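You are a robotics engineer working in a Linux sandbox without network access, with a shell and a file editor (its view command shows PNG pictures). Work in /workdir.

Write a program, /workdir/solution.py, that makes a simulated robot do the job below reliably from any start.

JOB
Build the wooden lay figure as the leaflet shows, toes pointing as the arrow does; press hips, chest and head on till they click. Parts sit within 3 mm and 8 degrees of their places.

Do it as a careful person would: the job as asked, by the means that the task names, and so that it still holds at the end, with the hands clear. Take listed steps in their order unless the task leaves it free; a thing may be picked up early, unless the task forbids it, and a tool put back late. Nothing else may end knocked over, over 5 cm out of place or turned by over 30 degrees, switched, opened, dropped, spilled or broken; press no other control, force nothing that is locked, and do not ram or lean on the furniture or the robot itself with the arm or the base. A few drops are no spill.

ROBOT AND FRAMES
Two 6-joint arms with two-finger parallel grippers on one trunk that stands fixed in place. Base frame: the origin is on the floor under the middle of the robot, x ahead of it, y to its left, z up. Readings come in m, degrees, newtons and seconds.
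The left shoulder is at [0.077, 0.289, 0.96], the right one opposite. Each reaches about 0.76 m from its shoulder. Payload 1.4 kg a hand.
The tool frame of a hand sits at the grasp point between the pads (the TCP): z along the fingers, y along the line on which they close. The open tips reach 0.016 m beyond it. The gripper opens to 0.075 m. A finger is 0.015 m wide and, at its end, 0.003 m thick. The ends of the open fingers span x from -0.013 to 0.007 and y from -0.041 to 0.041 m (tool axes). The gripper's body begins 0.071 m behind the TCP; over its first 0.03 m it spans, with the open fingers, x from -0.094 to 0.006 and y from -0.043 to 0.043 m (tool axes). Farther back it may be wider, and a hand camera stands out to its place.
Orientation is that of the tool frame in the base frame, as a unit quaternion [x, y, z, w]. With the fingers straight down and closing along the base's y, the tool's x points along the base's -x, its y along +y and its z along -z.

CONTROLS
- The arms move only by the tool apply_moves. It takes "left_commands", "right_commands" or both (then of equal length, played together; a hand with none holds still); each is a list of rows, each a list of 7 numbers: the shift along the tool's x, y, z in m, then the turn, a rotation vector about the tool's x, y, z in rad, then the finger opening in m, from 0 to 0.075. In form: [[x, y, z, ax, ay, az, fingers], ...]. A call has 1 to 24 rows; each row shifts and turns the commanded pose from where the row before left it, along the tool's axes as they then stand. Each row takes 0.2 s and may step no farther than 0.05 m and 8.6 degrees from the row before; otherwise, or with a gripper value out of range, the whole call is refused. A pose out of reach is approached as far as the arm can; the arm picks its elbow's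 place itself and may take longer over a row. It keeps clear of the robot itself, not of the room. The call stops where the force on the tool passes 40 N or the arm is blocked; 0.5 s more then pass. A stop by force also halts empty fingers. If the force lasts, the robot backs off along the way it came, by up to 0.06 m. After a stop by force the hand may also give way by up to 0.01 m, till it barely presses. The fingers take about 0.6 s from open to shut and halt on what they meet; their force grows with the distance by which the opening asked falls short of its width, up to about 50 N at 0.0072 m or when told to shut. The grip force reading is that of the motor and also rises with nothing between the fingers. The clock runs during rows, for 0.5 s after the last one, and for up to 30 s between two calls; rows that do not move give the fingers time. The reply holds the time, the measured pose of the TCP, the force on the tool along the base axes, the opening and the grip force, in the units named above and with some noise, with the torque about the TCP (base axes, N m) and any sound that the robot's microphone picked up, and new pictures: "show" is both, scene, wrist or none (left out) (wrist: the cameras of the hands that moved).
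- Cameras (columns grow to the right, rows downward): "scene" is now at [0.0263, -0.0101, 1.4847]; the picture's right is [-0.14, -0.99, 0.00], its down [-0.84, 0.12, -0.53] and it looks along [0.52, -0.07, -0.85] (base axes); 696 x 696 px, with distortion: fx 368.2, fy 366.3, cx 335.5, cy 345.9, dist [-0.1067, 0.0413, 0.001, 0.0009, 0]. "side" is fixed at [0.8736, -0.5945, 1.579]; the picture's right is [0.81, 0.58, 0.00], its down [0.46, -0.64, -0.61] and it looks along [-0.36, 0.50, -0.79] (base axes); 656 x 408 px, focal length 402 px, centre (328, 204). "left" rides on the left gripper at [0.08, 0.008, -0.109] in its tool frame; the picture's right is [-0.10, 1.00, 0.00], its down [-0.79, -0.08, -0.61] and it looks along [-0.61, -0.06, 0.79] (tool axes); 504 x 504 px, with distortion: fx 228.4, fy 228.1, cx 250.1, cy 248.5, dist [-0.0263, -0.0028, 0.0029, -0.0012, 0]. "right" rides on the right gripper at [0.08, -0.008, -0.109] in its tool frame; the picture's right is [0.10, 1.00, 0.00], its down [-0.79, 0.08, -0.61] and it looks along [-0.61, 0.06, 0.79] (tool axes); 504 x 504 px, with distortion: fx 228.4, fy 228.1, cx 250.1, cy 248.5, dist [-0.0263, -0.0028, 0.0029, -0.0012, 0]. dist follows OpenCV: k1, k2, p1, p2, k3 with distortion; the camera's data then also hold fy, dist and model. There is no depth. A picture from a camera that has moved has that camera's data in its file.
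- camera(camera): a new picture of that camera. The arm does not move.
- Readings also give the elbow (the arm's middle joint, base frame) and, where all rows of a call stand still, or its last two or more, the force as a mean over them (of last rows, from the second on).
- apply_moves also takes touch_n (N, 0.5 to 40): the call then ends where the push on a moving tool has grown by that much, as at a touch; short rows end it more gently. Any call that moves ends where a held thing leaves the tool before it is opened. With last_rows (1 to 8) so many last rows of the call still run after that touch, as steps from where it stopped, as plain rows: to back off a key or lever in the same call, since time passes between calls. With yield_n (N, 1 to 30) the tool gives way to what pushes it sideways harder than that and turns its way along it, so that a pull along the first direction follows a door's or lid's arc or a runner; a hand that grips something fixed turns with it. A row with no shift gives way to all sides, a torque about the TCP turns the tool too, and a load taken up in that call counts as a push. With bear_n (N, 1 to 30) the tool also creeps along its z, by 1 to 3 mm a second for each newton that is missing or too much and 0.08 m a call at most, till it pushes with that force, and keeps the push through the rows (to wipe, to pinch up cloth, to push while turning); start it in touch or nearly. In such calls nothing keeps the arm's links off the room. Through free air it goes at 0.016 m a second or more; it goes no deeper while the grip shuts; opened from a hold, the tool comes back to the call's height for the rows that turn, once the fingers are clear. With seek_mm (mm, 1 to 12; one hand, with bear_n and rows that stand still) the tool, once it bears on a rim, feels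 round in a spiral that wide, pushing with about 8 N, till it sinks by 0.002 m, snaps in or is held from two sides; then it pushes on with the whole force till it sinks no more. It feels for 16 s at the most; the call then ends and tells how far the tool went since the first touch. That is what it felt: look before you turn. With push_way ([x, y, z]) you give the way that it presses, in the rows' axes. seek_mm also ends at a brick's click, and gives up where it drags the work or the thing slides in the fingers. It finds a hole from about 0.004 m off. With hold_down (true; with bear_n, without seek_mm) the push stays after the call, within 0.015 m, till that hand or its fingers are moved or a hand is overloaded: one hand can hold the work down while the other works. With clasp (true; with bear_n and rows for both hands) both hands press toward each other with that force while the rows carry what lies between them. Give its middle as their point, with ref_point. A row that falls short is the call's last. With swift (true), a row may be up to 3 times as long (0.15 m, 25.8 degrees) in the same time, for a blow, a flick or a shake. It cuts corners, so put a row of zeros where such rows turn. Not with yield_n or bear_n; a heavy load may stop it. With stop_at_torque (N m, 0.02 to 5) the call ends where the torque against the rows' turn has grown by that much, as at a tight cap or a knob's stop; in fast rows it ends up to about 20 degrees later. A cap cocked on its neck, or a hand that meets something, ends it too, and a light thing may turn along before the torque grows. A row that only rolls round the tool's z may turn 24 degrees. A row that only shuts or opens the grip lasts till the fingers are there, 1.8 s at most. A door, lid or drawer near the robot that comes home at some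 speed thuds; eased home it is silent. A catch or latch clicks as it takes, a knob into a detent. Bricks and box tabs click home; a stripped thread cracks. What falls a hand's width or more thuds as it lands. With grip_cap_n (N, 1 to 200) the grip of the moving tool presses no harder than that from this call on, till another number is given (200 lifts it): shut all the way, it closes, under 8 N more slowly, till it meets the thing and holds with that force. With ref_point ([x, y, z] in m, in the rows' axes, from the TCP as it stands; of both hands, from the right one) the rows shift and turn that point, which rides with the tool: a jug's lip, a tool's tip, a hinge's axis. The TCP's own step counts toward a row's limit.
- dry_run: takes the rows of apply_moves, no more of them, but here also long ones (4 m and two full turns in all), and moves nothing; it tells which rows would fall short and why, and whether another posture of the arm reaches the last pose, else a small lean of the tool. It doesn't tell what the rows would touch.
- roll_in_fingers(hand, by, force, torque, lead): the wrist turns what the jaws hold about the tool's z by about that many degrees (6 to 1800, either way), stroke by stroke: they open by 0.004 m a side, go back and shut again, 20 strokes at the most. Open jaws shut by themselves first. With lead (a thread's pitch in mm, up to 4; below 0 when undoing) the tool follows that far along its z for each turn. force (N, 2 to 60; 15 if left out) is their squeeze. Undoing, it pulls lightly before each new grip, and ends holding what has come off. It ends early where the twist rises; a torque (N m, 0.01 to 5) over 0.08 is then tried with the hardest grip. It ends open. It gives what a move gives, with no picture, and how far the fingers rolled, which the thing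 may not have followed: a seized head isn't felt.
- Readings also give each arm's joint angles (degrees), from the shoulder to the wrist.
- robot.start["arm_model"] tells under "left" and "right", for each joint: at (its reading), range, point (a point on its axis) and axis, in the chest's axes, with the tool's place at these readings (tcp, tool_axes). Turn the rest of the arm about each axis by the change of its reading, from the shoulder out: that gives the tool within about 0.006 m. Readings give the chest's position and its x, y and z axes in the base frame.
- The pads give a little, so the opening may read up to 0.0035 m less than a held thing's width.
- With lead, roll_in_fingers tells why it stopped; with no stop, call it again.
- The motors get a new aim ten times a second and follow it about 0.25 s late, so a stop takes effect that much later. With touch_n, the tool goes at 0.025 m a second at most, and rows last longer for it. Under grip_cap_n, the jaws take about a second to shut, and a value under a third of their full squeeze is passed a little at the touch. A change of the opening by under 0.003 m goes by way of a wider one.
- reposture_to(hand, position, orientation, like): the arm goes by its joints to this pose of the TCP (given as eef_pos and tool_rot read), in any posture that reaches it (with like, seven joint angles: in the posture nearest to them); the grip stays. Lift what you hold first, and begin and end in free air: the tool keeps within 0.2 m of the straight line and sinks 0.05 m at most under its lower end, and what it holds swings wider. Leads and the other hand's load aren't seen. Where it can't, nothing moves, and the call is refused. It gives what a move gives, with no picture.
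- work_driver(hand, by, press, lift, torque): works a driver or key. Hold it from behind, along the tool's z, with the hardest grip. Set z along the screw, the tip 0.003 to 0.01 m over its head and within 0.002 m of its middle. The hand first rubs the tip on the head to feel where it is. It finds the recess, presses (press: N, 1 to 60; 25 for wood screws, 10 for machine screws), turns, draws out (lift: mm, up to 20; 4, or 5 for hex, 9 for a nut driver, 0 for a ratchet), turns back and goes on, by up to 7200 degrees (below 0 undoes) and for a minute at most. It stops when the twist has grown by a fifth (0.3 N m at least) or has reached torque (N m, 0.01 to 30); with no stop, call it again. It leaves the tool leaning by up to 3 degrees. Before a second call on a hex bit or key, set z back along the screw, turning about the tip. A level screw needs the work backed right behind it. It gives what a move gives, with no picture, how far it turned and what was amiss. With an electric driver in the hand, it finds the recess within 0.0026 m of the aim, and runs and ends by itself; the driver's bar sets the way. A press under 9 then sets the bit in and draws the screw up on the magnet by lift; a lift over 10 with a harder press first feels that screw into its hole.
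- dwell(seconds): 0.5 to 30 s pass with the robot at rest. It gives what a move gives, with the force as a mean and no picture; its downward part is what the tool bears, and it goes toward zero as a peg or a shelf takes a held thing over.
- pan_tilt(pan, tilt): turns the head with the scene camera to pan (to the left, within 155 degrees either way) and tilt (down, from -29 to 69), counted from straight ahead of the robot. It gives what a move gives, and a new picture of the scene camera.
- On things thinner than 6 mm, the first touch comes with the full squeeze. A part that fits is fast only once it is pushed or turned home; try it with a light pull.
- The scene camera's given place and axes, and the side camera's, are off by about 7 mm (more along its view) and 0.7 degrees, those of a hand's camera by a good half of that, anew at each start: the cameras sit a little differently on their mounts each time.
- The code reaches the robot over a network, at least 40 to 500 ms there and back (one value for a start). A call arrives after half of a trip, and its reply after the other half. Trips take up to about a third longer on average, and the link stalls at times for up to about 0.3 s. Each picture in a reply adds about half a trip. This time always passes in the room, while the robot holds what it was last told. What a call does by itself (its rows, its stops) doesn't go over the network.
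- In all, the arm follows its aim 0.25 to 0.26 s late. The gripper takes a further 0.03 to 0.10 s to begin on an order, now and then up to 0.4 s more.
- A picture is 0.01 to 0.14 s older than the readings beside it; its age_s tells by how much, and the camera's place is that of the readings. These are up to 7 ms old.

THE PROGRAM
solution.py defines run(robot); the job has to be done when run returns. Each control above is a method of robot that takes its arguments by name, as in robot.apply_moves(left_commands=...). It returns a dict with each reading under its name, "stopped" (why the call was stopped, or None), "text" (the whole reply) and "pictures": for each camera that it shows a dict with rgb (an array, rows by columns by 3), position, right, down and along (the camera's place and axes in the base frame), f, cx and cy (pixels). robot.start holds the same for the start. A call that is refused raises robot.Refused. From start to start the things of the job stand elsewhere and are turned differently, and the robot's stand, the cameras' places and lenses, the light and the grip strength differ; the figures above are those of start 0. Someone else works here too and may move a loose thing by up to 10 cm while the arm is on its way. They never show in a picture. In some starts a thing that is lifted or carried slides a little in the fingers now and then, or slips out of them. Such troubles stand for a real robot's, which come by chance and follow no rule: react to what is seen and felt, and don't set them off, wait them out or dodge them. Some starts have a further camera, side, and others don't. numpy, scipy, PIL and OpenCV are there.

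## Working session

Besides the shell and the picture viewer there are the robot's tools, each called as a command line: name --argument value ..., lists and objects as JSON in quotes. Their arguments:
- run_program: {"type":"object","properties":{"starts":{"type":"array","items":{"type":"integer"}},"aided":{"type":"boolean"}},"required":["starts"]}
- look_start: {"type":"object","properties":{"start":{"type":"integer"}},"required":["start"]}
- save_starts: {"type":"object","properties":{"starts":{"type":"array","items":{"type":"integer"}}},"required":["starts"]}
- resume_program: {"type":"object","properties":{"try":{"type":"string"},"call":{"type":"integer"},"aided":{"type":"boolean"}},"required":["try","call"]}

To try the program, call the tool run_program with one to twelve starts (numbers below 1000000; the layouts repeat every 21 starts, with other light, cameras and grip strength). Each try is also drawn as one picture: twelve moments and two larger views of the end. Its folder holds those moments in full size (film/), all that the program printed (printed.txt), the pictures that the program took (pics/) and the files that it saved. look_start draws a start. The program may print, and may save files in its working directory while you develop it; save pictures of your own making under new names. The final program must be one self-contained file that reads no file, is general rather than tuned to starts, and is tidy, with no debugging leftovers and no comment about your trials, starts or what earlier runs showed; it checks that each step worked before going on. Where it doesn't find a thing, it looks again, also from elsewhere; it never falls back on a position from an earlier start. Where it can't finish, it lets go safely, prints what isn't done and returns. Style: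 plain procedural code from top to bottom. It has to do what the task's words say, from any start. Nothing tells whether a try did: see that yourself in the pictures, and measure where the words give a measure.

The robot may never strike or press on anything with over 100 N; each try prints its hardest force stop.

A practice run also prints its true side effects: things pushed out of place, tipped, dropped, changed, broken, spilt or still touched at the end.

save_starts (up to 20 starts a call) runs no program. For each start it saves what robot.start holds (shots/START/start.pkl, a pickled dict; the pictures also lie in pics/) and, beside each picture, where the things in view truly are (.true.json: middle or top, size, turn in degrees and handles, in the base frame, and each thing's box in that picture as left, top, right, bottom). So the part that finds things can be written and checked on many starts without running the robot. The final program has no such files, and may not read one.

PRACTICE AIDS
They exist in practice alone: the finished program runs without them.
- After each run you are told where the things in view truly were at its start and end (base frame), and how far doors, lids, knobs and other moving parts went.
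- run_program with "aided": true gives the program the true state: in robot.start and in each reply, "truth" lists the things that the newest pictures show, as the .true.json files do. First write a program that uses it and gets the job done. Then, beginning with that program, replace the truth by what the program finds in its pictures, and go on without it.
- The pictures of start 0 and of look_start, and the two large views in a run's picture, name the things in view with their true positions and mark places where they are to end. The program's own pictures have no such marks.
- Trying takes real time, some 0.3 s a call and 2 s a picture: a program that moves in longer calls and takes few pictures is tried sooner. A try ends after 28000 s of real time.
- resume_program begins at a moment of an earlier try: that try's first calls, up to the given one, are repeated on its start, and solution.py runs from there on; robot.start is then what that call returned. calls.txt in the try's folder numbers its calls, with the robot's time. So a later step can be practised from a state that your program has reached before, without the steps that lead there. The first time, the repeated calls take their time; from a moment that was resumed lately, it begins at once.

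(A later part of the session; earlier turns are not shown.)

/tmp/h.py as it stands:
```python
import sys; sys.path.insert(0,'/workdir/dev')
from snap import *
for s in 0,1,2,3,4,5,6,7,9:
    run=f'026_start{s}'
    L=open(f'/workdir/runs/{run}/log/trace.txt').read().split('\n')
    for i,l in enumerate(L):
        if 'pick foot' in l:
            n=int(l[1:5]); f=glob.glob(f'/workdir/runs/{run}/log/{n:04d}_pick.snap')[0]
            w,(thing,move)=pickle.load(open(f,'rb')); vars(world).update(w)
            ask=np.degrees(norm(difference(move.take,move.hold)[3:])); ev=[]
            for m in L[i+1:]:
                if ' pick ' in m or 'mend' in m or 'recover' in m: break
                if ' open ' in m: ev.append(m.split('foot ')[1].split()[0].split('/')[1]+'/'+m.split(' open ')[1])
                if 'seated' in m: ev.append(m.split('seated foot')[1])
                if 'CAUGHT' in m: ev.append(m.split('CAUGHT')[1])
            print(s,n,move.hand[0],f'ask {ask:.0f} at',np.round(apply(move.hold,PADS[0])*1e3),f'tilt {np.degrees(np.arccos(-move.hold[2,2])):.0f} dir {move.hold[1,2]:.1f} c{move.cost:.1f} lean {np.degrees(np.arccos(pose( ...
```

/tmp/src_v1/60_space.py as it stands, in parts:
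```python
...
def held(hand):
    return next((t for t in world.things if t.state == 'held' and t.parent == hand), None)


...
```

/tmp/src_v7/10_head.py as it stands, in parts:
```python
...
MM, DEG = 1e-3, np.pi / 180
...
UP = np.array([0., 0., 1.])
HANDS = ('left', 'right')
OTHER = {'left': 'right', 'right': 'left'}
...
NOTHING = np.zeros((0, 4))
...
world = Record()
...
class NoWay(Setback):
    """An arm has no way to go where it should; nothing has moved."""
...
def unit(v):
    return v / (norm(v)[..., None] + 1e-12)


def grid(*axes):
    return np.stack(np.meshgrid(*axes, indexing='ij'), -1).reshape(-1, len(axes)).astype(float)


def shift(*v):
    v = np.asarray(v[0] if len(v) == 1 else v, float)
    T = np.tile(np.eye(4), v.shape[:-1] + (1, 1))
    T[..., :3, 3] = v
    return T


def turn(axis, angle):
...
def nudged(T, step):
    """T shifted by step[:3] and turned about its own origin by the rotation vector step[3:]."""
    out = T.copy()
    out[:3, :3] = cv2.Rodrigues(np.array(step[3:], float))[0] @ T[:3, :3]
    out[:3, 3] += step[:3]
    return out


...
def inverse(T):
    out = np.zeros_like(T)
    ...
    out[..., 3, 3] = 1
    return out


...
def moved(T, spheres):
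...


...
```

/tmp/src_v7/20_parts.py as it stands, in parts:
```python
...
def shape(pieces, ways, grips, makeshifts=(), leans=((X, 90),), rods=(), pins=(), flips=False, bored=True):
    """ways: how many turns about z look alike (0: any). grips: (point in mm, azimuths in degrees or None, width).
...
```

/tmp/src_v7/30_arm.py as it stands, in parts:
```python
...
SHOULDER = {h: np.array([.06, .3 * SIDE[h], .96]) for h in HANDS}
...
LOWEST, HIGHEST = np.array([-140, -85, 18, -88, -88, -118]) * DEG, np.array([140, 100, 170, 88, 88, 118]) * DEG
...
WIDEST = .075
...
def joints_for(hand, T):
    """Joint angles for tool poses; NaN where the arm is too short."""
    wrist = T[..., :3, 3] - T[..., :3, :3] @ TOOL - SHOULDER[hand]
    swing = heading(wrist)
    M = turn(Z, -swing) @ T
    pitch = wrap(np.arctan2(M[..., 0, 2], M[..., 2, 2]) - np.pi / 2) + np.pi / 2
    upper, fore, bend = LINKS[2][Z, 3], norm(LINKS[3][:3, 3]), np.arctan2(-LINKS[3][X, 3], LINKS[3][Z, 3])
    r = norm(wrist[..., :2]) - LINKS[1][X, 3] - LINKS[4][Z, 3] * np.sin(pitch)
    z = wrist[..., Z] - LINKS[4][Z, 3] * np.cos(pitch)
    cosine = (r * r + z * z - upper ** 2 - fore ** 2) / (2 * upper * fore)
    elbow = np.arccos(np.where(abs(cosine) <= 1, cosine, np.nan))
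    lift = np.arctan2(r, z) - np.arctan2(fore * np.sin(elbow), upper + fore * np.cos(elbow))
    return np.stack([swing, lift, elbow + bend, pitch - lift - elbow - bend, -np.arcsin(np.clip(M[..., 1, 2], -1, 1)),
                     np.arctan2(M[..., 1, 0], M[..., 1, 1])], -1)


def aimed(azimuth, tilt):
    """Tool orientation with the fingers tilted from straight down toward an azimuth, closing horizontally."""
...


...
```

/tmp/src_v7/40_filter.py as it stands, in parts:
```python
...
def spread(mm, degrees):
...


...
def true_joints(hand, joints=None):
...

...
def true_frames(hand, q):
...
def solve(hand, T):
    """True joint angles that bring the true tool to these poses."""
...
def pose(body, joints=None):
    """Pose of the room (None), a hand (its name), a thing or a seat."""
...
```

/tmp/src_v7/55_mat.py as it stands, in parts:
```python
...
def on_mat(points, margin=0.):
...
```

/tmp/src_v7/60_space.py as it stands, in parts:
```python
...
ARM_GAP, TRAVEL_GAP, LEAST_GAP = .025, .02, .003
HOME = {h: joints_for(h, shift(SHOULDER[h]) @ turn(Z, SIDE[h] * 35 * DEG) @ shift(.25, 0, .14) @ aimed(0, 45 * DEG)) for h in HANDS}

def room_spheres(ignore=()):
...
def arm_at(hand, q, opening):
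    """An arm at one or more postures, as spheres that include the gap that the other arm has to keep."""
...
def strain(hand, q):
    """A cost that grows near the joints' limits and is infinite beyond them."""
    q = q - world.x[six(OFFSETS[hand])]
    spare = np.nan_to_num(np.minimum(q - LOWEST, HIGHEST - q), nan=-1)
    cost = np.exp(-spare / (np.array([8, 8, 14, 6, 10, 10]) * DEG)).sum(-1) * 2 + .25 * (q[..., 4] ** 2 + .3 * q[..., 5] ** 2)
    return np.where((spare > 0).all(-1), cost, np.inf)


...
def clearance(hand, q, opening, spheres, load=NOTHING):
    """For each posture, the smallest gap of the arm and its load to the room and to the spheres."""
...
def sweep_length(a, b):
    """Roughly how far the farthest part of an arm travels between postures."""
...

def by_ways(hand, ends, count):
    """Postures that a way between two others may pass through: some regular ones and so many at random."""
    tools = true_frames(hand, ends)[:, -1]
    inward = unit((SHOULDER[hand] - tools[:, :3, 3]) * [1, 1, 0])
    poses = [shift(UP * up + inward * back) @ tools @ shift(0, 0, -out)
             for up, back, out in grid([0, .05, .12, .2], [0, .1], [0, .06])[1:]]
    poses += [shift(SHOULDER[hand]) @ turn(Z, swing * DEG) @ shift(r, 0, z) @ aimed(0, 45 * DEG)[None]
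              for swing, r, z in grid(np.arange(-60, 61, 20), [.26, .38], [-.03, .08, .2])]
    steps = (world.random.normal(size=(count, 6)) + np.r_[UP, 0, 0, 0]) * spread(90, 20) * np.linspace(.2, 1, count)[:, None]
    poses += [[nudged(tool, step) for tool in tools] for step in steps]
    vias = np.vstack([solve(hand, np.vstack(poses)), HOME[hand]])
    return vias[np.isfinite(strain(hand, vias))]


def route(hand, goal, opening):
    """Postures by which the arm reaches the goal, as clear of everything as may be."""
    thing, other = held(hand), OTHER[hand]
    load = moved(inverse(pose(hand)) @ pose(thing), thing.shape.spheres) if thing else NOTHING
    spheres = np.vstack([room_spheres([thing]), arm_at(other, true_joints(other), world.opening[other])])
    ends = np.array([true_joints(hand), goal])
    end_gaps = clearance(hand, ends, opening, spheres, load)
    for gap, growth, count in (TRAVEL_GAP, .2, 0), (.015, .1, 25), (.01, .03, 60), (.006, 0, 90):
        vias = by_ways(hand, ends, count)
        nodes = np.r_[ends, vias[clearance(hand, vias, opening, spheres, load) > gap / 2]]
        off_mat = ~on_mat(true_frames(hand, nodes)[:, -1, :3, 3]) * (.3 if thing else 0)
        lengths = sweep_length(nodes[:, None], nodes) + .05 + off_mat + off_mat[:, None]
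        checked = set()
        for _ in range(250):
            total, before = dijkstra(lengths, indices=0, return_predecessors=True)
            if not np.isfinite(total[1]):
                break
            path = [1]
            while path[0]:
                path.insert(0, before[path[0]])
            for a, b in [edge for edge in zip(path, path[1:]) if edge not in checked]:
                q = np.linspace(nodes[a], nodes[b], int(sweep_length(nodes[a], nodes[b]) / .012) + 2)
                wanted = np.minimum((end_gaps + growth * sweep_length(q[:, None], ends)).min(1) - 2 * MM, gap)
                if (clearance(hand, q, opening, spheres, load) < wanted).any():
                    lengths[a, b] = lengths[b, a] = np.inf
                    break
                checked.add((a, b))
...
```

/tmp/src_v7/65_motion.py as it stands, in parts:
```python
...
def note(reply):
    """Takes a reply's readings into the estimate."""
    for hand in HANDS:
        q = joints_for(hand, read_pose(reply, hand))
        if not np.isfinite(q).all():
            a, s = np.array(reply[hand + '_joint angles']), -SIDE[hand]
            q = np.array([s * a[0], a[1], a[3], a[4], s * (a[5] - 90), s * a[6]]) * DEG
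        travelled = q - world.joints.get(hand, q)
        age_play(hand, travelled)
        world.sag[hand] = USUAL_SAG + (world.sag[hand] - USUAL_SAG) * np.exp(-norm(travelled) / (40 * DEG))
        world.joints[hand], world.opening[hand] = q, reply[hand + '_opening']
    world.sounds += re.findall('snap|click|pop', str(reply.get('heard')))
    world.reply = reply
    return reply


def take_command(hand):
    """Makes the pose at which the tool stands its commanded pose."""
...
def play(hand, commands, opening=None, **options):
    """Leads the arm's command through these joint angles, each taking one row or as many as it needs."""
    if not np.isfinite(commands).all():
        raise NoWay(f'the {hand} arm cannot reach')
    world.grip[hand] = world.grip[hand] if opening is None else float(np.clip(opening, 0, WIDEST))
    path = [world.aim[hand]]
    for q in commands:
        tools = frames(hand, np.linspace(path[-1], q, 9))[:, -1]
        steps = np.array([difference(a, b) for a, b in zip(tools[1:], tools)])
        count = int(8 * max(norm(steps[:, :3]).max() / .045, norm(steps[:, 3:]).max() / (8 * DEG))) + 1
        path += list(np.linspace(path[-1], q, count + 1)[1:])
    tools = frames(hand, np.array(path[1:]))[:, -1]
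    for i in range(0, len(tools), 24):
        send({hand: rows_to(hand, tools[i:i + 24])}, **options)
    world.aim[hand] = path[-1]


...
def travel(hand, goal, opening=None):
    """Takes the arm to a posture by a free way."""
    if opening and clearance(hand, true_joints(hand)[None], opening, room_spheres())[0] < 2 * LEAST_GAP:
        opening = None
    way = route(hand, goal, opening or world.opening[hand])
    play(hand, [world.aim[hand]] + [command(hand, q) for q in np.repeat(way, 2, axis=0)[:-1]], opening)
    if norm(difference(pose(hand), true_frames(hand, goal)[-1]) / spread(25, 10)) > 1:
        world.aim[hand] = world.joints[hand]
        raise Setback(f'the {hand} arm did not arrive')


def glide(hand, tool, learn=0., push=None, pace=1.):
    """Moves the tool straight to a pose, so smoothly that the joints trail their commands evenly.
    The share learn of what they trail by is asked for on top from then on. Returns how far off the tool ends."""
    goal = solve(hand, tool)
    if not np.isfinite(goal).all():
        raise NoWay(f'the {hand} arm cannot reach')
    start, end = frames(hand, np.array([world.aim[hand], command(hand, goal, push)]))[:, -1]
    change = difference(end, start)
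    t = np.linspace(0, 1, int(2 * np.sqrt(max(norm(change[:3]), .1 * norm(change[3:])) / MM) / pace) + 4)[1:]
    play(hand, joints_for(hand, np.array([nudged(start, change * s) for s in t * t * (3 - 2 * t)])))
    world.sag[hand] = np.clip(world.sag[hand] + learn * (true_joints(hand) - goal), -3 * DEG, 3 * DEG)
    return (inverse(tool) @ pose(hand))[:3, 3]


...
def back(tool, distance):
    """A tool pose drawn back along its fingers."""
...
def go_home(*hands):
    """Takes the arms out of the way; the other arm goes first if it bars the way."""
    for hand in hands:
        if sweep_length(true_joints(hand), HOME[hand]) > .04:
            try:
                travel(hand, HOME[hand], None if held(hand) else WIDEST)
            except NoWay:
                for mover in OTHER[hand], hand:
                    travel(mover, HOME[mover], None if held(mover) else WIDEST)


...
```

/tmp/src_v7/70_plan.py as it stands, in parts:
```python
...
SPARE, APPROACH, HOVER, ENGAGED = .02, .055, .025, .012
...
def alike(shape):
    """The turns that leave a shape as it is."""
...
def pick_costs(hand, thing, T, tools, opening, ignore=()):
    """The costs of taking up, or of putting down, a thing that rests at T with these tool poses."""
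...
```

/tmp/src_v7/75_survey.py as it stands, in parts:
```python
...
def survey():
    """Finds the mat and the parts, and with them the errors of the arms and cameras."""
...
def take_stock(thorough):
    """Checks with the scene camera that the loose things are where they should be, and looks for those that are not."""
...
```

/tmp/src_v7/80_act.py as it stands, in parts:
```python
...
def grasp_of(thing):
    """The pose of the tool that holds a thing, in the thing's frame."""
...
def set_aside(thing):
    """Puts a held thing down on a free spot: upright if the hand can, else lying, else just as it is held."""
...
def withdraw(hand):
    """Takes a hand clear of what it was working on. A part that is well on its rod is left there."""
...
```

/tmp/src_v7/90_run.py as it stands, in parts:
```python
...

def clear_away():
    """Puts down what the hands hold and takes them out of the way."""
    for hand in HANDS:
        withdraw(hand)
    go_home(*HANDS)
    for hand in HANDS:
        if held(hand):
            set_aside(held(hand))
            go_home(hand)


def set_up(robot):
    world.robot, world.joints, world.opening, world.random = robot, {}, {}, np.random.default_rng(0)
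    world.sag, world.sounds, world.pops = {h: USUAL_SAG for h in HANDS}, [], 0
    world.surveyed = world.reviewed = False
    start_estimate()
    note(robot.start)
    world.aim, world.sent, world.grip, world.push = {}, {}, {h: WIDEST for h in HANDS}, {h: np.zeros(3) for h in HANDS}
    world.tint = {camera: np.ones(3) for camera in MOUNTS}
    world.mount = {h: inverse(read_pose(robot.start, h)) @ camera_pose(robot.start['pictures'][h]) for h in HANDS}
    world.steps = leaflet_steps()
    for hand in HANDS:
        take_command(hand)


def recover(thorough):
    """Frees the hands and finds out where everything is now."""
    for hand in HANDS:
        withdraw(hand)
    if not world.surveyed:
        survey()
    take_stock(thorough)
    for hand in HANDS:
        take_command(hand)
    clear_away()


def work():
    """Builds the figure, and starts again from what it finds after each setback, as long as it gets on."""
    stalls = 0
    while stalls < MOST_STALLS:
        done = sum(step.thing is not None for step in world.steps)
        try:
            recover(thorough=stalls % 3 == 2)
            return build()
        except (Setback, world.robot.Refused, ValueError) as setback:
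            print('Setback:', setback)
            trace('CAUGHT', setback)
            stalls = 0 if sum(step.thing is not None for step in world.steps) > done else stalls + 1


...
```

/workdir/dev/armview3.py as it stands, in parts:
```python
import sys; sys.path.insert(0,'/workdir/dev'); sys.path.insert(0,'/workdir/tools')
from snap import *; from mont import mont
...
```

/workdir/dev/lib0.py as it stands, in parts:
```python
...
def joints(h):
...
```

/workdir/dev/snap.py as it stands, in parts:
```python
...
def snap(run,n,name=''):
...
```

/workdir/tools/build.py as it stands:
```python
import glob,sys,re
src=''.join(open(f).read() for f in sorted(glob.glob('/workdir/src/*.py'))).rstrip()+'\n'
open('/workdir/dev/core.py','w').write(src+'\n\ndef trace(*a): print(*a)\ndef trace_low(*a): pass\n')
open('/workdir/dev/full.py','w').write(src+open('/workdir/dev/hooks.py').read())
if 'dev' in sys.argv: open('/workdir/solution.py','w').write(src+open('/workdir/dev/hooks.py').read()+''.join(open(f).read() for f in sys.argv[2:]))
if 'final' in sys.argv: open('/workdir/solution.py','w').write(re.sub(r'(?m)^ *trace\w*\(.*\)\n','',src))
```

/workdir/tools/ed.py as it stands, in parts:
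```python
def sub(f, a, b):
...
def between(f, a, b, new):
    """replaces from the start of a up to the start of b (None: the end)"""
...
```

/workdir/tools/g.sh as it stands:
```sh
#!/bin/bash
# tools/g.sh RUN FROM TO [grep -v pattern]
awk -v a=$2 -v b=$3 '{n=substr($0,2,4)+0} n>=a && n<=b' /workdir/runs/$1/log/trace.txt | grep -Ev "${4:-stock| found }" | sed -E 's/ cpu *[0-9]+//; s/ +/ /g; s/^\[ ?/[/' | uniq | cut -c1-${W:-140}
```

```bash
cd /tmp/rp; cat a.py; echo ------; cat h.py; echo -----; cat /workdir/dev/snap.py; echo ----; cat /workdir/dev/ks.py; cat /workdir/src/55_mat.py
```

```text
import sys; sys.path.insert(0,'/workdir/dev')
from snap import *
run,n=sys.argv[1],int(sys.argv[2])
thing,rest=snap(run,n,'put_down')
hand, turns, opening = thing.parent, alike(thing.shape), thing.width + SPARE
c=pick_costs(hand, thing, rest, turns @ grasp_of(thing), opening); print(c, rest[:3,3])
goal = rest @ turns[c.argmin()]
q=solve(hand, shift(UP * .03) @ goal @ grasp_of(thing)); print(q/DEG, true_joints(hand)/DEG)
load = moved(inverse(pose(hand)) @ pose(thing), thing.shape.spheres)
spheres = np.vstack([room_spheres([thing]), arm_at(OTHER[hand], true_joints(OTHER[hand]), .075)])
print(clearance(hand,np.array([true_joints(hand),q]),world.opening[hand],spheres,load))
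print(grasp_of(thing))
------
import sys; sys.path.insert(0,'/workdir/dev')
from snap import *
run,n=sys.argv[1],int(sys.argv[2])
thing,rest=snap(run,n,'put_down')
hand, turns, opening = thing.parent, alike(thing.shape), thing.width + SPARE
c=pick_costs(hand, thing, rest, turns @ grasp_of(thing), opening)
goal = rest @ turns[c.argmin()]
q=solve(hand, shift(UP * .03) @ goal @ grasp_of(thing))
load = moved(inverse(pose(hand)) @ pose(thing), thing.shape.spheres)
spheres = np.vstack([room_spheres([thing]), arm_at(OTHER[hand], true_joints(OTHER[hand]), .075)])
ends=np.array([true_joints(hand),q]); op=world.opening[hand]
v=by_ways(hand,ends,0); g=clearance(hand,v,op,spheres,load)
for a,b in zip(v,g):
    e=[clearance(hand,np.linspace(a,x,30),op,spheres,load).min() for x in ends]
    if max(e)>0: print(np.round(a/DEG),np.round(true_frames(hand,a)[-1,:3,3],2),round(b,3),np.round(e,3).tolist())
-----
import sys,glob,pickle,os; sys.path.insert(0,'/workdir/dev')
import full; from full import *
full._D.save=False
def snap(run,n,name=''):
    f=[f for f in sorted(glob.glob(f'/workdir/runs/{run}/log/*{name}.snap'),key=lambda f:(os.path.basename(f)[:4],os.path.getmtime(f))) if int(os.path.basename(f)[:4])<=n][-1]
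    w,args=pickle.load(open(f,'rb')); vars(world).update(w)
    for t in world.things: t.shape=SHAPES[t.kind]
    return args
def call(run,n):
    name,kw,e=pickle.load(open(f'/workdir/runs/{run}/log/{n:04d}.pkl','rb'))
    for p in e['pictures'].values(): p['rgb']=cv2.imdecode(p['rgb'],1)
    return name,kw,e
def at(run,n):
    e=call(run,n)[2]
    for h in HANDS: world.joints[h]=joints_for(h,read_pose(e,h)); world.opening[h]=e[h+'_opening']
    return e
def gaps(hand,limit=.012):
    T=pose(hand); out=[]
    for name,piece in zip('f1 f2 f3 f1 f2 f3 body wrist cam bracket'.split(),hand_pieces(hand,world.opening[hand])):
        for t in present():
            s=moved(inverse(T)@pose(t),t.shape.spheres); g=(outside(piece,s[:,:3])-s[:,3]).min()
            if g<limit: out.append(f'{name}-{t.kind} {g*1e3:.1f}')
    return out
if __name__=='__main__':
    run,hand,a,b=sys.argv[1],sys.argv[2],int(sys.argv[3]),int(sys.argv[4]); snap(run,a)
    for n in range(a,b+1): at(run,n); print(n,gaps(hand))
----
# kinematic dry run of the whole job on surveyed layouts
import sys,time; sys.path.insert(0,'/workdir/dev')
from r2 import *
F=full; F._D.save=False; S=Record(width=0,t=0,log=[],on=None)
def send(rows,**o):
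    S.t+=.8+.2*len(next(iter(rows.values())))
    for h in rows:
        q=joints_for(h,world.sent[h]); assert np.isfinite(q).all(); world.joints[h]=q+USUAL_SAG; world.opening[h]=world.grip[h] or S.width
    return world.reply
def look(*c): S.t+=1.2; return []
F.send=send; F.look=look; F.refit=lambda *a:[]; F.support=lambda *a:(99,1); F.take_command=lambda h:None; F.take_stock=lambda thorough:F.go_home(*HANDS)
_c=F.command; F.command=lambda h,q,push=None:_c(h,q,np.zeros(3))
_g=F.glide
def glide(h,t,learn=0.,push=None,pace=1.):
    if push is not None and norm(push)>5 and open_joints()>0: world.sounds.append('snap')
    return _g(h,t,learn,push,pace)
F.glide=glide
_gr=F.grip
def grip(t,m,*d): S.width=m.width; return _gr(t,m,*d)
F.grip=grip
def trace(*a):
    if a[0]=='pick': x=a[2].split(); S.log.append(f"{a[1].split('@')[0][:4]}:{x[0][0]}{float(x[2]):.0f}"+'R'*('REST' in a[2]))
    elif a[0]=='drag': S.log.append('DRAG'+a[1][:22])
    elif a[0]=='press with': S.log.append(f'P{a[1][0]}{a[2][2]:.0f}')
    elif a[0]=='stand to': S.log.append(str(a[1][:2]))
    elif a[0]=='CAUGHT':
        S.log.append(f'!!{a[1]}')
        if len([x for x in S.log if x[:2]=='!!'])>=int(os.environ.get('E',2)): raise SystemExit
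    elif a[0]=='SETBACK' and 'v' in sys.argv: S.log.append(f'!{a[1]}')
    if 'v' in sys.argv: print(*a)
F.trace=trace; F.print=lambda *a:None
def start(run):
    load(run); world.stand=world.things[0]; world.steps=leaflet_steps(); world.sounds=[]; world.pops=0; world.surveyed=True; world.reviewed=False
    for t in world.things: t.step=None; t.doubted=False; t.failures=[]; t.removals=0
    world.robot=Fake; world.reply={'left_contact_force':0,'right_contact_force':0}; world.grip={h:WIDEST for h in HANDS}; world.push={h:np.zeros(3) for h in HANDS}
    world.joints={h:HOME[h].copy() for h in HANDS}; world.aim=dict(world.joints); world.sent={h:frames(h,HOME[h])[-1] for h in HANDS}; world.opening=dict(world.grip); S.log=[]; S.t=0
if __name__=='__main__':
    for s in [a for a in sys.argv[1:] if a!='v']:
        run=[r for r in RUNS if r.endswith('start'+s)][0]; start(run); t0=time.time()
        try: F.work()
        except SystemExit: pickle.dump({k:v for k,v in vars(world).items() if k not in('robot','reply')},open(f'/tmp/ks_{s}.pkl','wb'))
        print(s,f'cpu {time.time()-t0:.0f} sim {S.t:.0f}',sum(st.thing is not None for st in world.steps),' '.join(S.log),flush=True)

# ---------------------------------------------------------------------------------------------------- the mat

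def top_view(views, images, frame, xs, ys):
    """The mean of the images, laid out on a level grid; NaN where no view shows it."""
    points = apply(frame, grid(xs, ys, [0]))
    total, count = np.zeros((2, len(points)))
    for view, image in zip(views, images):
        shown = visible(view, points, .006)
        total += shown * sample(image, project(view, points)[0])
        count += shown
    return (total / np.where(count, count, np.nan)).reshape(len(xs), len(ys))


def find_mat(views, guess, yaws, span, cell):
    """Finds the grey mat by its edges against the greener table. Returns its pose and how plain the edges were."""
    greens = [np.subtract(*cv2.split(tones(v))[1::-1]) for v in views]
    (a, b), n, best = np.round(MAT_SIZE / 2 / cell).astype(int), int(span / cell), (-np.inf, guess)
    xs, ys = np.arange(-a - n - 2, a + n + 3) * cell, np.arange(-b - n - 2, b + n + 3) * cell
    for yaw in yaws:
        frame = guess @ turn(Z, yaw)
        green = top_view(views, greens, frame, xs, ys)
        along_x, along_y = (np.nan_to_num(np.clip(np.roll(green, -1, k) + np.roll(green, -2, k) - np.roll(green, 1, k)
                                                  - np.roll(green, 2, k), -.25, .25)) for k in (X, Y))
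        ends, sides = cv2.blur(along_x, (2 * b + 1, 1)), cv2.blur(along_y, (1, 2 * a + 1))
        score = np.roll(sides, -b, Y) - np.roll(sides, b, Y) + np.roll(ends, -a, X)
        score = score[a + 2:-a - 2, b + 2:-b - 2]
        i, j = np.unravel_index(score.argmax(), score.shape)
        best = max(best, (score.max(), frame @ shift((i - n) * cell, (j - n) * cell, 0)), key=lambda b: b[0])
    return best[::-1]


def on_mat(points, margin=0.):
    return (abs(apply(inverse(pose(world.mat)), points)[..., :2]) < MAT_SIZE / 2 + margin).all(-1)


def level(points):
    return np.where(on_mat(points), MAT_TOP, TABLE_TOP)
```

```bash
cd /workdir; cat dev/r2.py | head -40; ls runs/028_start8/log/*.snap | head -5; ls runs/026_start0/log/*.snap | head -5; df -h /workdir | tail -1
```

```text
import sys,time; sys.path.insert(0,'/workdir/dev')
from r1 import *; from cu import zoom
def load(run):
    w,views,truth=pickle.load(open(f'/tmp/sv_{run}.pkl','rb')); vars(world).update(w)
    for t in world.things: t.shape=SHAPES[t.kind]
    return views,truth
if __name__=='__main__':
  ims=[]
  for run,x,y in [('011_start1',.364,.337),('011_start1',.57,.46),('011_start1',.36,-.27),('011_start2',.56,.4),('011_start7',.31,.33),('011_start16',.2,.12),('011_start10',None,'waist'),('011_start14',None,'waist')]:
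    views,truth=load(run)
    c=np.array([x,y,.745]) if x else pose(next(t for t in world.things if t.kind==y))[:3,3]
    t=min(present(),key=lambda t:norm(pose(t)[:2,3]-c[:2])); near=norm(pose(t)[:2,3]-c[:2])<.03
    if near: c=apply(pose(t),t.shape.middle)
    vs=sorted([v for v in views if visible(v,c[None]).all()],key=lambda v:-sharpness(v,c))[:4]; row=[]
    for v in vs:
        o=outline(v,apply(pose(t),t.shape.points)) if near else None
        row+=[zoom(v,c,26,4,marks=[(o.pixels,(0,255,0))] if o else [],text=f'{run[4:]} {v.camera[0]} {sharpness(v,c):.0f}'),zoom(v,c,26,4,1,img=255-v.material[BARE])]
    ims+=row+[np.zeros_like(ims[0] if ims else row[0])]*(8-len(row))
  mont(ims,8,'/workdir/view/a.png')
runs/028_start8/log/0002_recover.snap
runs/028_start8/log/0002_survey.snap
runs/028_start8/log/0044_take_stock.snap
runs/028_start8/log/0048_pick.snap
runs/028_start8/log/0048_place_stand.snap
runs/026_start0/log/0002_recover.snap
runs/026_start0/log/0002_survey.snap
runs/026_start0/log/0044_take_stock.snap
runs/026_start0/log/0048_pick.snap
runs/026_start0/log/0048_place_stand.snap
/dev/vda        252G  9.4G   72G  12% /
```

```bash
cd /workdir; cat > /tmp/e1.py <<'EOF'
import sys; sys.path.insert(0,'/workdir/tools')
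from ed import *
# reach clamp
sub('src/30_arm.py','"""Joint angles for tool poses; NaN where the arm is too short."""','"""Joint angles for tool poses; where the arm is too short, it is stretched beyond its limit."""')
sub('src/30_arm.py','elbow = np.arccos(np.where(abs(cosine) <= 1, cosine, np.nan))','elbow = np.arccos(np.clip(cosine, -1, 1))')
sub('src/60_space.py','spare = np.nan_to_num(np.minimum(q - LOWEST, HIGHEST - q), nan=-1)','spare = np.minimum(q - LOWEST, HIGHEST - q)')
between('src/65_motion.py',"        if not np.isfinite(q).all():\n            a, s","        travelled = q",'')
sub('src/65_motion.py',"""    if not np.isfinite(commands).all():
        raise NoWay(f'the {hand} arm cannot reach')
""",'')
sub('src/65_motion.py',"""    if not np.isfinite(goal).all():
        raise NoWay(f'the {hand} arm cannot reach')
""",'')
# never open a holding hand on the way
sub('src/65_motion.py',"    if opening and clearance(hand, true_joints(hand)[None], opening, room_spheres())[0] < 2 * LEAST_GAP:","    if held(hand) or opening and clearance(hand, true_joints(hand)[None], opening, room_spheres())[0] < 2 * LEAST_GAP:")
sub('src/65_motion.py',"travel(hand, HOME[hand], None if held(hand) else WIDEST)","travel(hand, HOME[hand], WIDEST)")
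sub('src/65_motion.py',"travel(mover, HOME[mover], None if held(mover) else WIDEST)","travel(mover, HOME[mover], WIDEST)")
between('src/90_run.py','def clear_away():','def set_up','''def clear_away():
    """Puts down what the hands hold and takes them out of the way."""
    for hand in HANDS:
        withdraw(hand)
    go_home(*[hand for hand in HANDS if not held(hand)])
    for hand in HANDS:
        if held(hand):
            set_aside(held(hand))
            go_home(hand)


''')
between('src/90_run.py','def recover(thorough):','def work','''def recover(thorough):
    """Frees the hands and finds out where everything is now."""
    if not world.surveyed:
        survey()
    clear_away()
    take_stock(thorough)
    for hand in HANDS:
        take_command(hand)


''')
EOF
python /tmp/e1.py; python tools/build.py; cat > /tmp/rp/rt.py <<'EOF'
import sys,time; sys.path.insert(0,'/workdir/dev')
from snap import *
cases=[('028_start12',701),('028_start12',723),('028_start14',878),('028_start14',882),('028_start11',557),('028_start13',944)]
for run,n in cases:
    thing,rest=snap(run,n,'put_down')
    hand, turns, opening = thing.parent, alike(thing.shape), thing.width + SPARE
    c=pick_costs(hand, thing, rest, turns @ grasp_of(thing), opening)
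    goal = rest @ turns[c.argmin()]
    q=solve(hand, shift(UP * .03) @ goal @ grasp_of(thing)); t=time.time()
    try: w=route(hand,q,world.opening[hand]); r=np.round(true_frames(hand,w)[:,-1,:3,3],2).tolist()
    except NoWay: r='NOWAY'
    print(run,n,hand,thing.kind,np.round(pose(hand)[:3,3],2),f'{time.time()-t:.1f}s',r)
for run,n in [('028_start11',569),('028_start11',590),('028_start11',756),('028_start10',749)]:
    thing,move=snap(run,n,'pick'); hand=move.hand; world.joints[OTHER[hand]]=HOME[OTHER[hand]]
    q=solve(hand, back(pose(thing) @ move.hold, APPROACH)); t=time.time()
    try: w=route(hand,q,move.opening); r=np.round(true_frames(hand,w)[:,-1,:3,3],2).tolist()
    except NoWay: r='NOWAY'
    print(run,n,hand,thing.kind,np.round(pose(hand)[:3,3],2),f'{time.time()-t:.1f}s',r)
EOF
cd /tmp/rp; OMP_NUM_THREADS=1 python rt.py
```

```text
028_start12 701 right hand [ 0.69 -0.17  0.78] 9.0s NOWAY
028_start12 723 right hand [ 0.6  -0.12  0.78] 10.6s NOWAY
028_start14 878 right hand [ 0.59 -0.41  0.78] 14.6s NOWAY
028_start14 882 right hand [ 0.27 -0.44  1.1 ] 13.7s NOWAY
028_start11 557 right upper arm [ 0.58 -0.34  0.8 ] 12.1s NOWAY
028_start13 944 right hand [ 0.52 -0.2   0.79] 11.3s NOWAY
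028_start11 569 left upper arm [0.27 0.44 1.1 ] 13.5s NOWAY
028_start11 590 left upper arm [0.27 0.44 1.1 ] 12.6s NOWAY
028_start11 756 left hand [0.27 0.44 1.1 ] 13.4s NOWAY
028_start10 749 left hand [0.26 0.44 1.1 ] 12.0s NOWAY
```

```bash
cd /workdir; cat > /tmp/e2.py <<'EOF'
import sys; sys.path.insert(0,'/workdir/tools')
from ed import *
between('src/60_space.py','def by_ways(',None,'''def by_ways(hand, ends, count):
    """Postures that a way between two others may pass through: some regular ones and so many at random."""
    tools = true_frames(hand, ends)[:, -1]
    inward = unit((SHOULDER[hand] - tools[:, :3, 3]) * [1, 1, 0])
    poses = [shift(UP * up + inward * back) @ tools @ shift(0, 0, -out)
             for up, back, out in grid([0, .05, .12, .2], [0, .1, .2], [0, .06])[1:]]
    poses += [shift(SHOULDER[hand]) @ turn(Z, swing * DEG) @ shift(r, 0, z) @ aimed(0, 45 * DEG)[None]
              for swing, r, z in grid(np.arange(-75, 76, 15), [.26, .38], [-.03, .08, .2])]
    steps = (world.random.normal(size=(count, 6)) + np.r_[UP, 0, 0, 0]) * spread(90, 20) * np.linspace(.2, 1, count)[:, None]
    poses += [[nudged(tool, step) for tool in tools] for step in steps]
    vias = np.vstack([solve(hand, np.vstack(poses)), HOME[hand]])
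    return vias[np.isfinite(strain(hand, vias))]


def shortest_way(lengths, passable):
    """The shortest way from node 0 to node 1, trying out only the edges that it would use; None if there is none."""
    checked = set()
    for _ in range(300):
        total, before = dijkstra(lengths, indices=0, return_predecessors=True)
        if not np.isfinite(total[1]):
            break
        path = [1]
        while path[0]:
            path.insert(0, before[path[0]])
        for a, b in [edge for edge in zip(path, path[1:]) if edge not in checked]:
            if not passable(a, b):
                lengths[a, b] = lengths[b, a] = np.inf
                break
            checked.add((a, b))
        else:
            return path[1:]


def route(hand, goal, opening):
    """Postures by which the arm reaches the goal, as clear of everything as may be."""
    thing, other = held(hand), OTHER[hand]
    load = moved(inverse(pose(hand)) @ pose(thing), thing.shape.spheres) if thing else NOTHING
    spheres = np.vstack([room_spheres([thing]), arm_at(other, true_joints(other), world.opening[other])])
    ends = np.array([true_joints(hand), goal])
    end_gaps = clearance(hand, ends, opening, spheres, load)

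    def clear(q):
        wanted = np.minimum((end_gaps + growth * sweep_length(q[:, None], ends)).min(1) - 2 * MM, gap)
        return clearance(hand, q, opening, spheres, load) > wanted

    def passable(a, b):
        return clear(np.linspace(nodes[a], nodes[b], int(sweep_length(nodes[a], nodes[b]) / .012) + 2)).all()
    for gap, growth, count, longest in ATTEMPTS:
        vias = by_ways(hand, ends, count)
        nodes = np.r_[ends, vias[clear(vias)]]
        off_mat = ~on_mat(true_frames(hand, nodes)[:, -1, :3, 3]) * (.3 if thing else 0)
        lengths = sweep_length(nodes[:, None], nodes)
        path = shortest_way(np.where(lengths < longest, lengths + .05 + off_mat + off_mat[:, None], np.inf), passable)
        if path:
            return nodes[path]
    raise NoWay(f'the {hand} arm has no free way')
''')
sub('src/60_space.py','HOME = {h:','ATTEMPTS = [(TRAVEL_GAP, .2, 0, 9), (TRAVEL_GAP, .15, 25, .2), (.015, .1, 40, .22), (.01, .03, 60, .25), (.006, 0, 90, .3)]\nHOME = {h:')
EOF
python /tmp/e2.py; python tools/build.py; cd /tmp/rp; OMP_NUM_THREADS=1 python rt.py
```

```text
028_start12 701 right hand [ 0.69 -0.17  0.78] 2.9s [[0.39, -0.11, 1.16], [0.33, 0.08, 1.03], [0.4, 0.15, 0.88], [0.43, 0.18, 0.79]]
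028_start12 723 right hand [ 0.6  -0.12  0.78] 2.4s [[0.41, -0.19, 0.78], [0.31, 0.02, 0.84], [0.44, 0.18, 0.79]]
028_start14 878 right hand [ 0.59 -0.41  0.78] 2.7s [[0.54, -0.4, 0.87], [0.49, -0.39, 0.9], [0.44, -0.38, 0.94], [0.39, -0.37, 0.98], [0.35, -0.36, 1.02], [0.32, -0.3, 1.04], [0.31, -0.23, 1.04], [0.29, -0.17, 1.04], [0.24, -0.12, 1.04], [0.29, -0.04, 0.99], [0.32, 0.01, 0.95], [0.32, 0.01, 0.88], [0.32, 0.01, 0.83], [0.35, 0.04, 0.79], [0.38, 0.09, 0.83], [0.42, 0.12, 0.79]]
028_start14 882 right hand [ 0.27 -0.44  1.1 ] 4.0s [[0.29, -0.42, 1.1], [0.31, -0.37, 1.04], [0.32, -0.3, 1.04], [0.31, -0.23, 1.04], [0.29, -0.17, 1.04], [0.24, -0.12, 1.04], [0.29, -0.03, 0.99], [0.32, 0.01, 0.95], [0.32, 0.01, 0.88], [0.32, 0.01, 0.83], [0.35, 0.04, 0.79], [0.38, 0.09, 0.8], [0.42, 0.12, 0.79]]
028_start11 557 right upper arm [ 0.58 -0.34  0.8 ] 3.6s [[0.55, -0.34, 0.85], [0.48, -0.33, 0.92], [0.45, -0.33, 0.97], [0.43, -0.2, 1.04], [0.39, -0.11, 1.04], [0.33, -0.03, 1.04], [0.32, 0.04, 0.98], [0.34, 0.08, 0.93], [0.36, 0.12, 0.91], [0.4, 0.16, 0.81]]
028_start13 944 right hand [ 0.52 -0.2   0.79] 2.7s [[0.49, -0.23, 0.88], [0.43, -0.22, 0.99], [0.43, -0.2, 1.04], [0.39, -0.11, 1.04], [0.33, -0.03, 1.04], [0.33, 0.02, 0.95], [0.33, 0.02, 0.83], [0.4, 0.09, 0.81], [0.44, 0.12, 0.79]]
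028_start11 569 left upper arm [0.27 0.44 1.1 ] 2.2s [[0.33, 0.03, 1.04], [0.37, -0.08, 0.89], [0.44, -0.15, 0.84], [0.49, -0.14, 0.81]]
028_start11 590 left upper arm [0.27 0.44 1.1 ] 1.9s [[0.28, 0.54, 1.07], [0.33, 0.57, 1.04], [0.39, 0.49, 1.04], [0.43, 0.4, 1.04], [0.44, 0.3, 1.04], [0.43, 0.2, 1.04], [0.39, 0.11, 1.04], [0.33, 0.03, 1.04], [0.32, -0.08, 1.04], [0.33, -0.12, 1.01], [0.3, -0.17, 0.91], [0.35, -0.19, 0.83], [0.39, -0.21, 0.81]]
028_start11 756 left hand [0.27 0.44 1.1 ] 1.9s [[0.25, -0.03, 0.93], [0.41, -0.16, 0.8]]
028_start10 749 left hand [0.26 0.44 1.1 ] 2.2s [[0.31, 0.48, 1.11], [0.39, 0.49, 1.04], [0.43, 0.4, 1.04], [0.44, 0.3, 1.04], [0.43, 0.2, 1.04], [0.39, 0.11, 1.04], [0.28, 0.01, 1.0], [0.32, -0.04, 0.9], [0.34, -0.07, 0.8], [0.37, -0.18, 0.79], [0.38, -0.16, 0.77], [0.4, -0.15, 0.8]]
```

```bash
cd /workdir/runs; grep -l "left the tool\|slipped" */log/trace.txt; grep -h -B2 "left the tool" 02[68]*/log/trace.txt | cut -c1-150 | head -60
```

```text
013_start4/log/trace.txt
013_start9/log/trace.txt
026_start0/log/trace.txt
026_start2/log/trace.txt
026_start4/log/trace.txt
[1082   2470s cpu 202] press head seat [0.547, -0.007, 0.987]
[1082   2470s cpu 202]   press with left [  0.   240.    45.     5.43]
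[1083   2470s cpu 202]       [] stopped in row 5 (left hand): the held thing left the tool; the commanded pose is now the measured one
[1083   2473s cpu 202]   SETBACK stopped in row 5 (left hand): the held thing left the tool; the commanded pose is now the measured one
[1083   2473s cpu 202] CAUGHT stopped in row 5 (left hand): the held thing left the tool; the commanded pose is now the measured one
--
[  73    186s cpu  56]       miss [ 1.37 -1.62  0.3 ]
[  74    187s cpu  56]       miss [0.6  0.33 0.34]
[  77    190s cpu  56]         [] stopped in row 10 (left hand): the held thing left the tool; the commanded pose is now the measured one
--
[ 140    306s cpu  49]   set_aside foot@[0.279, -0.455, 1.086] lean3
[ 140    306s cpu  49]     put_down foot@[0.279, -0.455, 1.086] lean3 
[ 142    314s cpu  51]           ['heard: thud'] stopped in row 4 (right hand): the held thing left the tool; the commanded pose is now the measured o
```

```bash
cd /workdir/runs; W=150 ../tools/g.sh 026_start2 60 100; echo; W=150 ../tools/g.sh 026_start4 118 160; echo;  grep -B6 -A3 "left the tool" 013_start[49]/log/trace.txt | cut -c1-170 | head -50
```

```text
[60 134s] fit l stand 51/0.98 open 3.0
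[65 146s] fit l stand 51/0.92
[65 146s] pick foot@[0.383, 0.123, 0.739] lean0 left cost 4.5 tilt 49
[67 174s] fit l foot 32/1.00
[70 180s] fit l foot 37/1.00
[71 183s] miss [-1.08 1.42 -0.26]
[72 184s] miss [-1.07 1.31 -0.26]
[73 186s] miss [ 1.37 -1.62 0.3 ]
[74 187s] miss [0.6 0.33 0.34]
[77 190s] [] stopped in row 10 (left hand): the held thing left the tool; the commanded pose is now the measured one
[77 192s] SETBACK the foot slipped out of the fingers
[77 192s] CAUGHT the foot slipped out of the fingers
[77 192s] recover
[87 214s] place_stand
[87 214s] pick foot@[0.379, 0.119, 0.739] lean0 left cost 5.9 tilt 55
[89 243s] fit l foot 36/1.00
[92 249s] fit l foot 27/1.00
[93 252s] miss [ 0.05 -0.47 -0.27]
[97 259s] fit l foot 11/0.91 open 13.0
[97 259s] thread foot@[0.384, 0.12, 0.768] lean1 foot seat [0.455, -0.027, 0.759]
[100 267s] fit l+r foot 34/0.76 stand 82/0.88 open 13.0

[119 262s] fit l+r foot 40/0.88 stand 95/0.96 open 12.2
[120 264s] aim [-0.37 -0.6 4.73]
[121 266s] lower [143.15 0.09 -0.16 144.72] [-0.7, 0.7, 0.2]
[122 268s] lower [138.58 -0.14 -0.46 140.95] [-0.5, 0.5, 1.8]
[123 270s] lower [134. -0.12 -0.47 140.59] [-1.5, 0.6, 2.7]
[124 271s] fit l+r foot 39/0.82 stand 98/0.98 open 12.2
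[124 271s] mouth [-0.21 -0.27 -2.46]
[126 276s] fit l+r foot 40/0.82 stand 93/0.96 open 12.2
[129 282s] fit l+r foot 38/0.82 stand 93/0.96 open 12.2
[130 285s] aim [-0.3 0.17 5.15]
[131 287s] lower [143.43 0.53 -0.17 145.57] [0.2, -0.1, 0.7]
[132 289s] lower [138.72 0.85 -0.5 142.34] [-1.4, -0.1, 1.6]
[133 290s] fit l+r foot 40/0.85 stand 97/0.94 open 12.2
[133 290s] mouth [ 0.42 -0.96 -0.9 ]
[134 293s] SETBACK the foot did not find its rod
[134 293s] CAUGHT the foot did not find its rod
[134 293s] recover
[140 306s] set_aside foot@[0.279, -0.455, 1.086] lean3
[140 306s] put_down foot@[0.279, -0.455, 1.086] lean3 
[142 314s] ['heard: thud'] stopped in row 4 (right hand): the held thing left the tool; the commanded pose is now the measured one
[142 315s] SETBACK the foot slipped out of the fingers
[142 315s] CAUGHT the foot slipped out of the fingers
[142 315s] recover

013_start4/log/trace.txt-[  71    145s cpu  23]   seated foot [-0.29 -0.55] False
013_start4/log/trace.txt-[  71    145s cpu  24] pick foot@[0.53, 0.434, 0.739] lean0 left cost 8.6 tilt 15
013_start4/log/trace.txt-[  75    158s cpu  25]     fit l foot 44/1.00
013_start4/log/trace.txt-[  77    161s cpu  25]     fit l foot 53/0.94
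013_start4/log/trace.txt-[  78    164s cpu  25]       settle [1.2  0.56 1.43]
013_start4/log/trace.txt-[  79    166s cpu  25]       settle [-0.04 -0.93 -0.04]
013_start4/log/trace.txt:[  83    170s cpu  25]       [] stopped in row 1 (left hand): the held thing left the tool; the commanded pose is now the measured one
013_start4/log/trace.txt-[  83    171s cpu  25]     fit l foot 38/0.71 open 0.0
013_start4/log/trace.txt-[  83    171s cpu  25] thread foot@[0.534, 0.432, 0.755] lean21 foot seat [0.415, 0.034, 0.759]
013_start4/log/trace.txt-[  86    180s cpu  26]     fit l+r foot 69/0.00 stand 69/0.99 open 0.0
--
013_start9/log/trace.txt-[  28     74s cpu  18]       fit r stand 70/0.86
013_start9/log/trace.txt-[  30     77s cpu  19]       fit r stand 70/0.89
013_start9/log/trace.txt-[  31     81s cpu  19]         settle [ 1.01 -0.64  2.9 ]
013_start9/log/trace.txt-[  32     83s cpu  19]         settle [ 0.38 -0.76 -0.05]
013_start9/log/trace.txt-[  36     89s cpu  19]       fit r stand 70/0.99 open 3.4
013_start9/log/trace.txt-[  36     89s cpu  19]   put_down stand@[0.495, 0.025, 0.756] lean1 
013_start9/log/trace.txt:[  37     89s cpu  19]         [] stopped in row 8 (right hand): the held thing left the tool; the commanded pose is now the measured one
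013_start9/log/trace.txt:[  37     91s cpu  19]     SETBACK the right arm was stopped: stopped in row 8 (right hand): the held thing left the tool; the commanded pose is 
013_start9/log/trace.txt:[  37     91s cpu  19]   SETBACK the right arm was stopped: stopped in row 8 (right hand): the held thing left the tool; the commanded pose is no
013_start9/log/trace.txt-Traceback (most recent call last):
013_start9/log/trace.txt-  File "solution.py", line 1766, in run
013_start9/log/trace.txt-    try: _run(_Logged(robot))
--
013_start9/log/trace.txt-    ~~~~~~^^^^^^^^^^^^^^^^^^^^^^^^^^^^^^^^^^^^^^^^^^^^^^^^^^^^^^^^^^^^^
013_start9/log/trace.txt-  File "solution.py", line 1092, in travel
013_start9/log/trace.txt-    play(hand, [world.aim[hand]] + [command(hand, q) for q in np.repeat(way, 2, axis=0)[:-1]], opening)
013_start9/log/trace.txt-    ~~~~^^^^^^^^^^^^^^^^^^^^^^^^^^^^^^^^^^^^^^^^^^^^^^^^^^^^^^^^^^^^^^^^^^^^^^^^^^^^^^^^^^^^^^^^^^^^^^^
013_start9/log/trace.txt-  File "solution.py", line 1079, in play
013_start9/log/trace.txt-    raise Setback(f'the {hand} arm was stopped: {reply["stopped"]}')
013_start9/log/trace.txt:<run_path>.Setback: the right arm was stopped: stopped in row 8 (right hand): the held thing left the tool; the commanded pose is now the measure
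013_start9/log/trace.txt-[  37     91s cpu  19] end; real 140 MB 209
```

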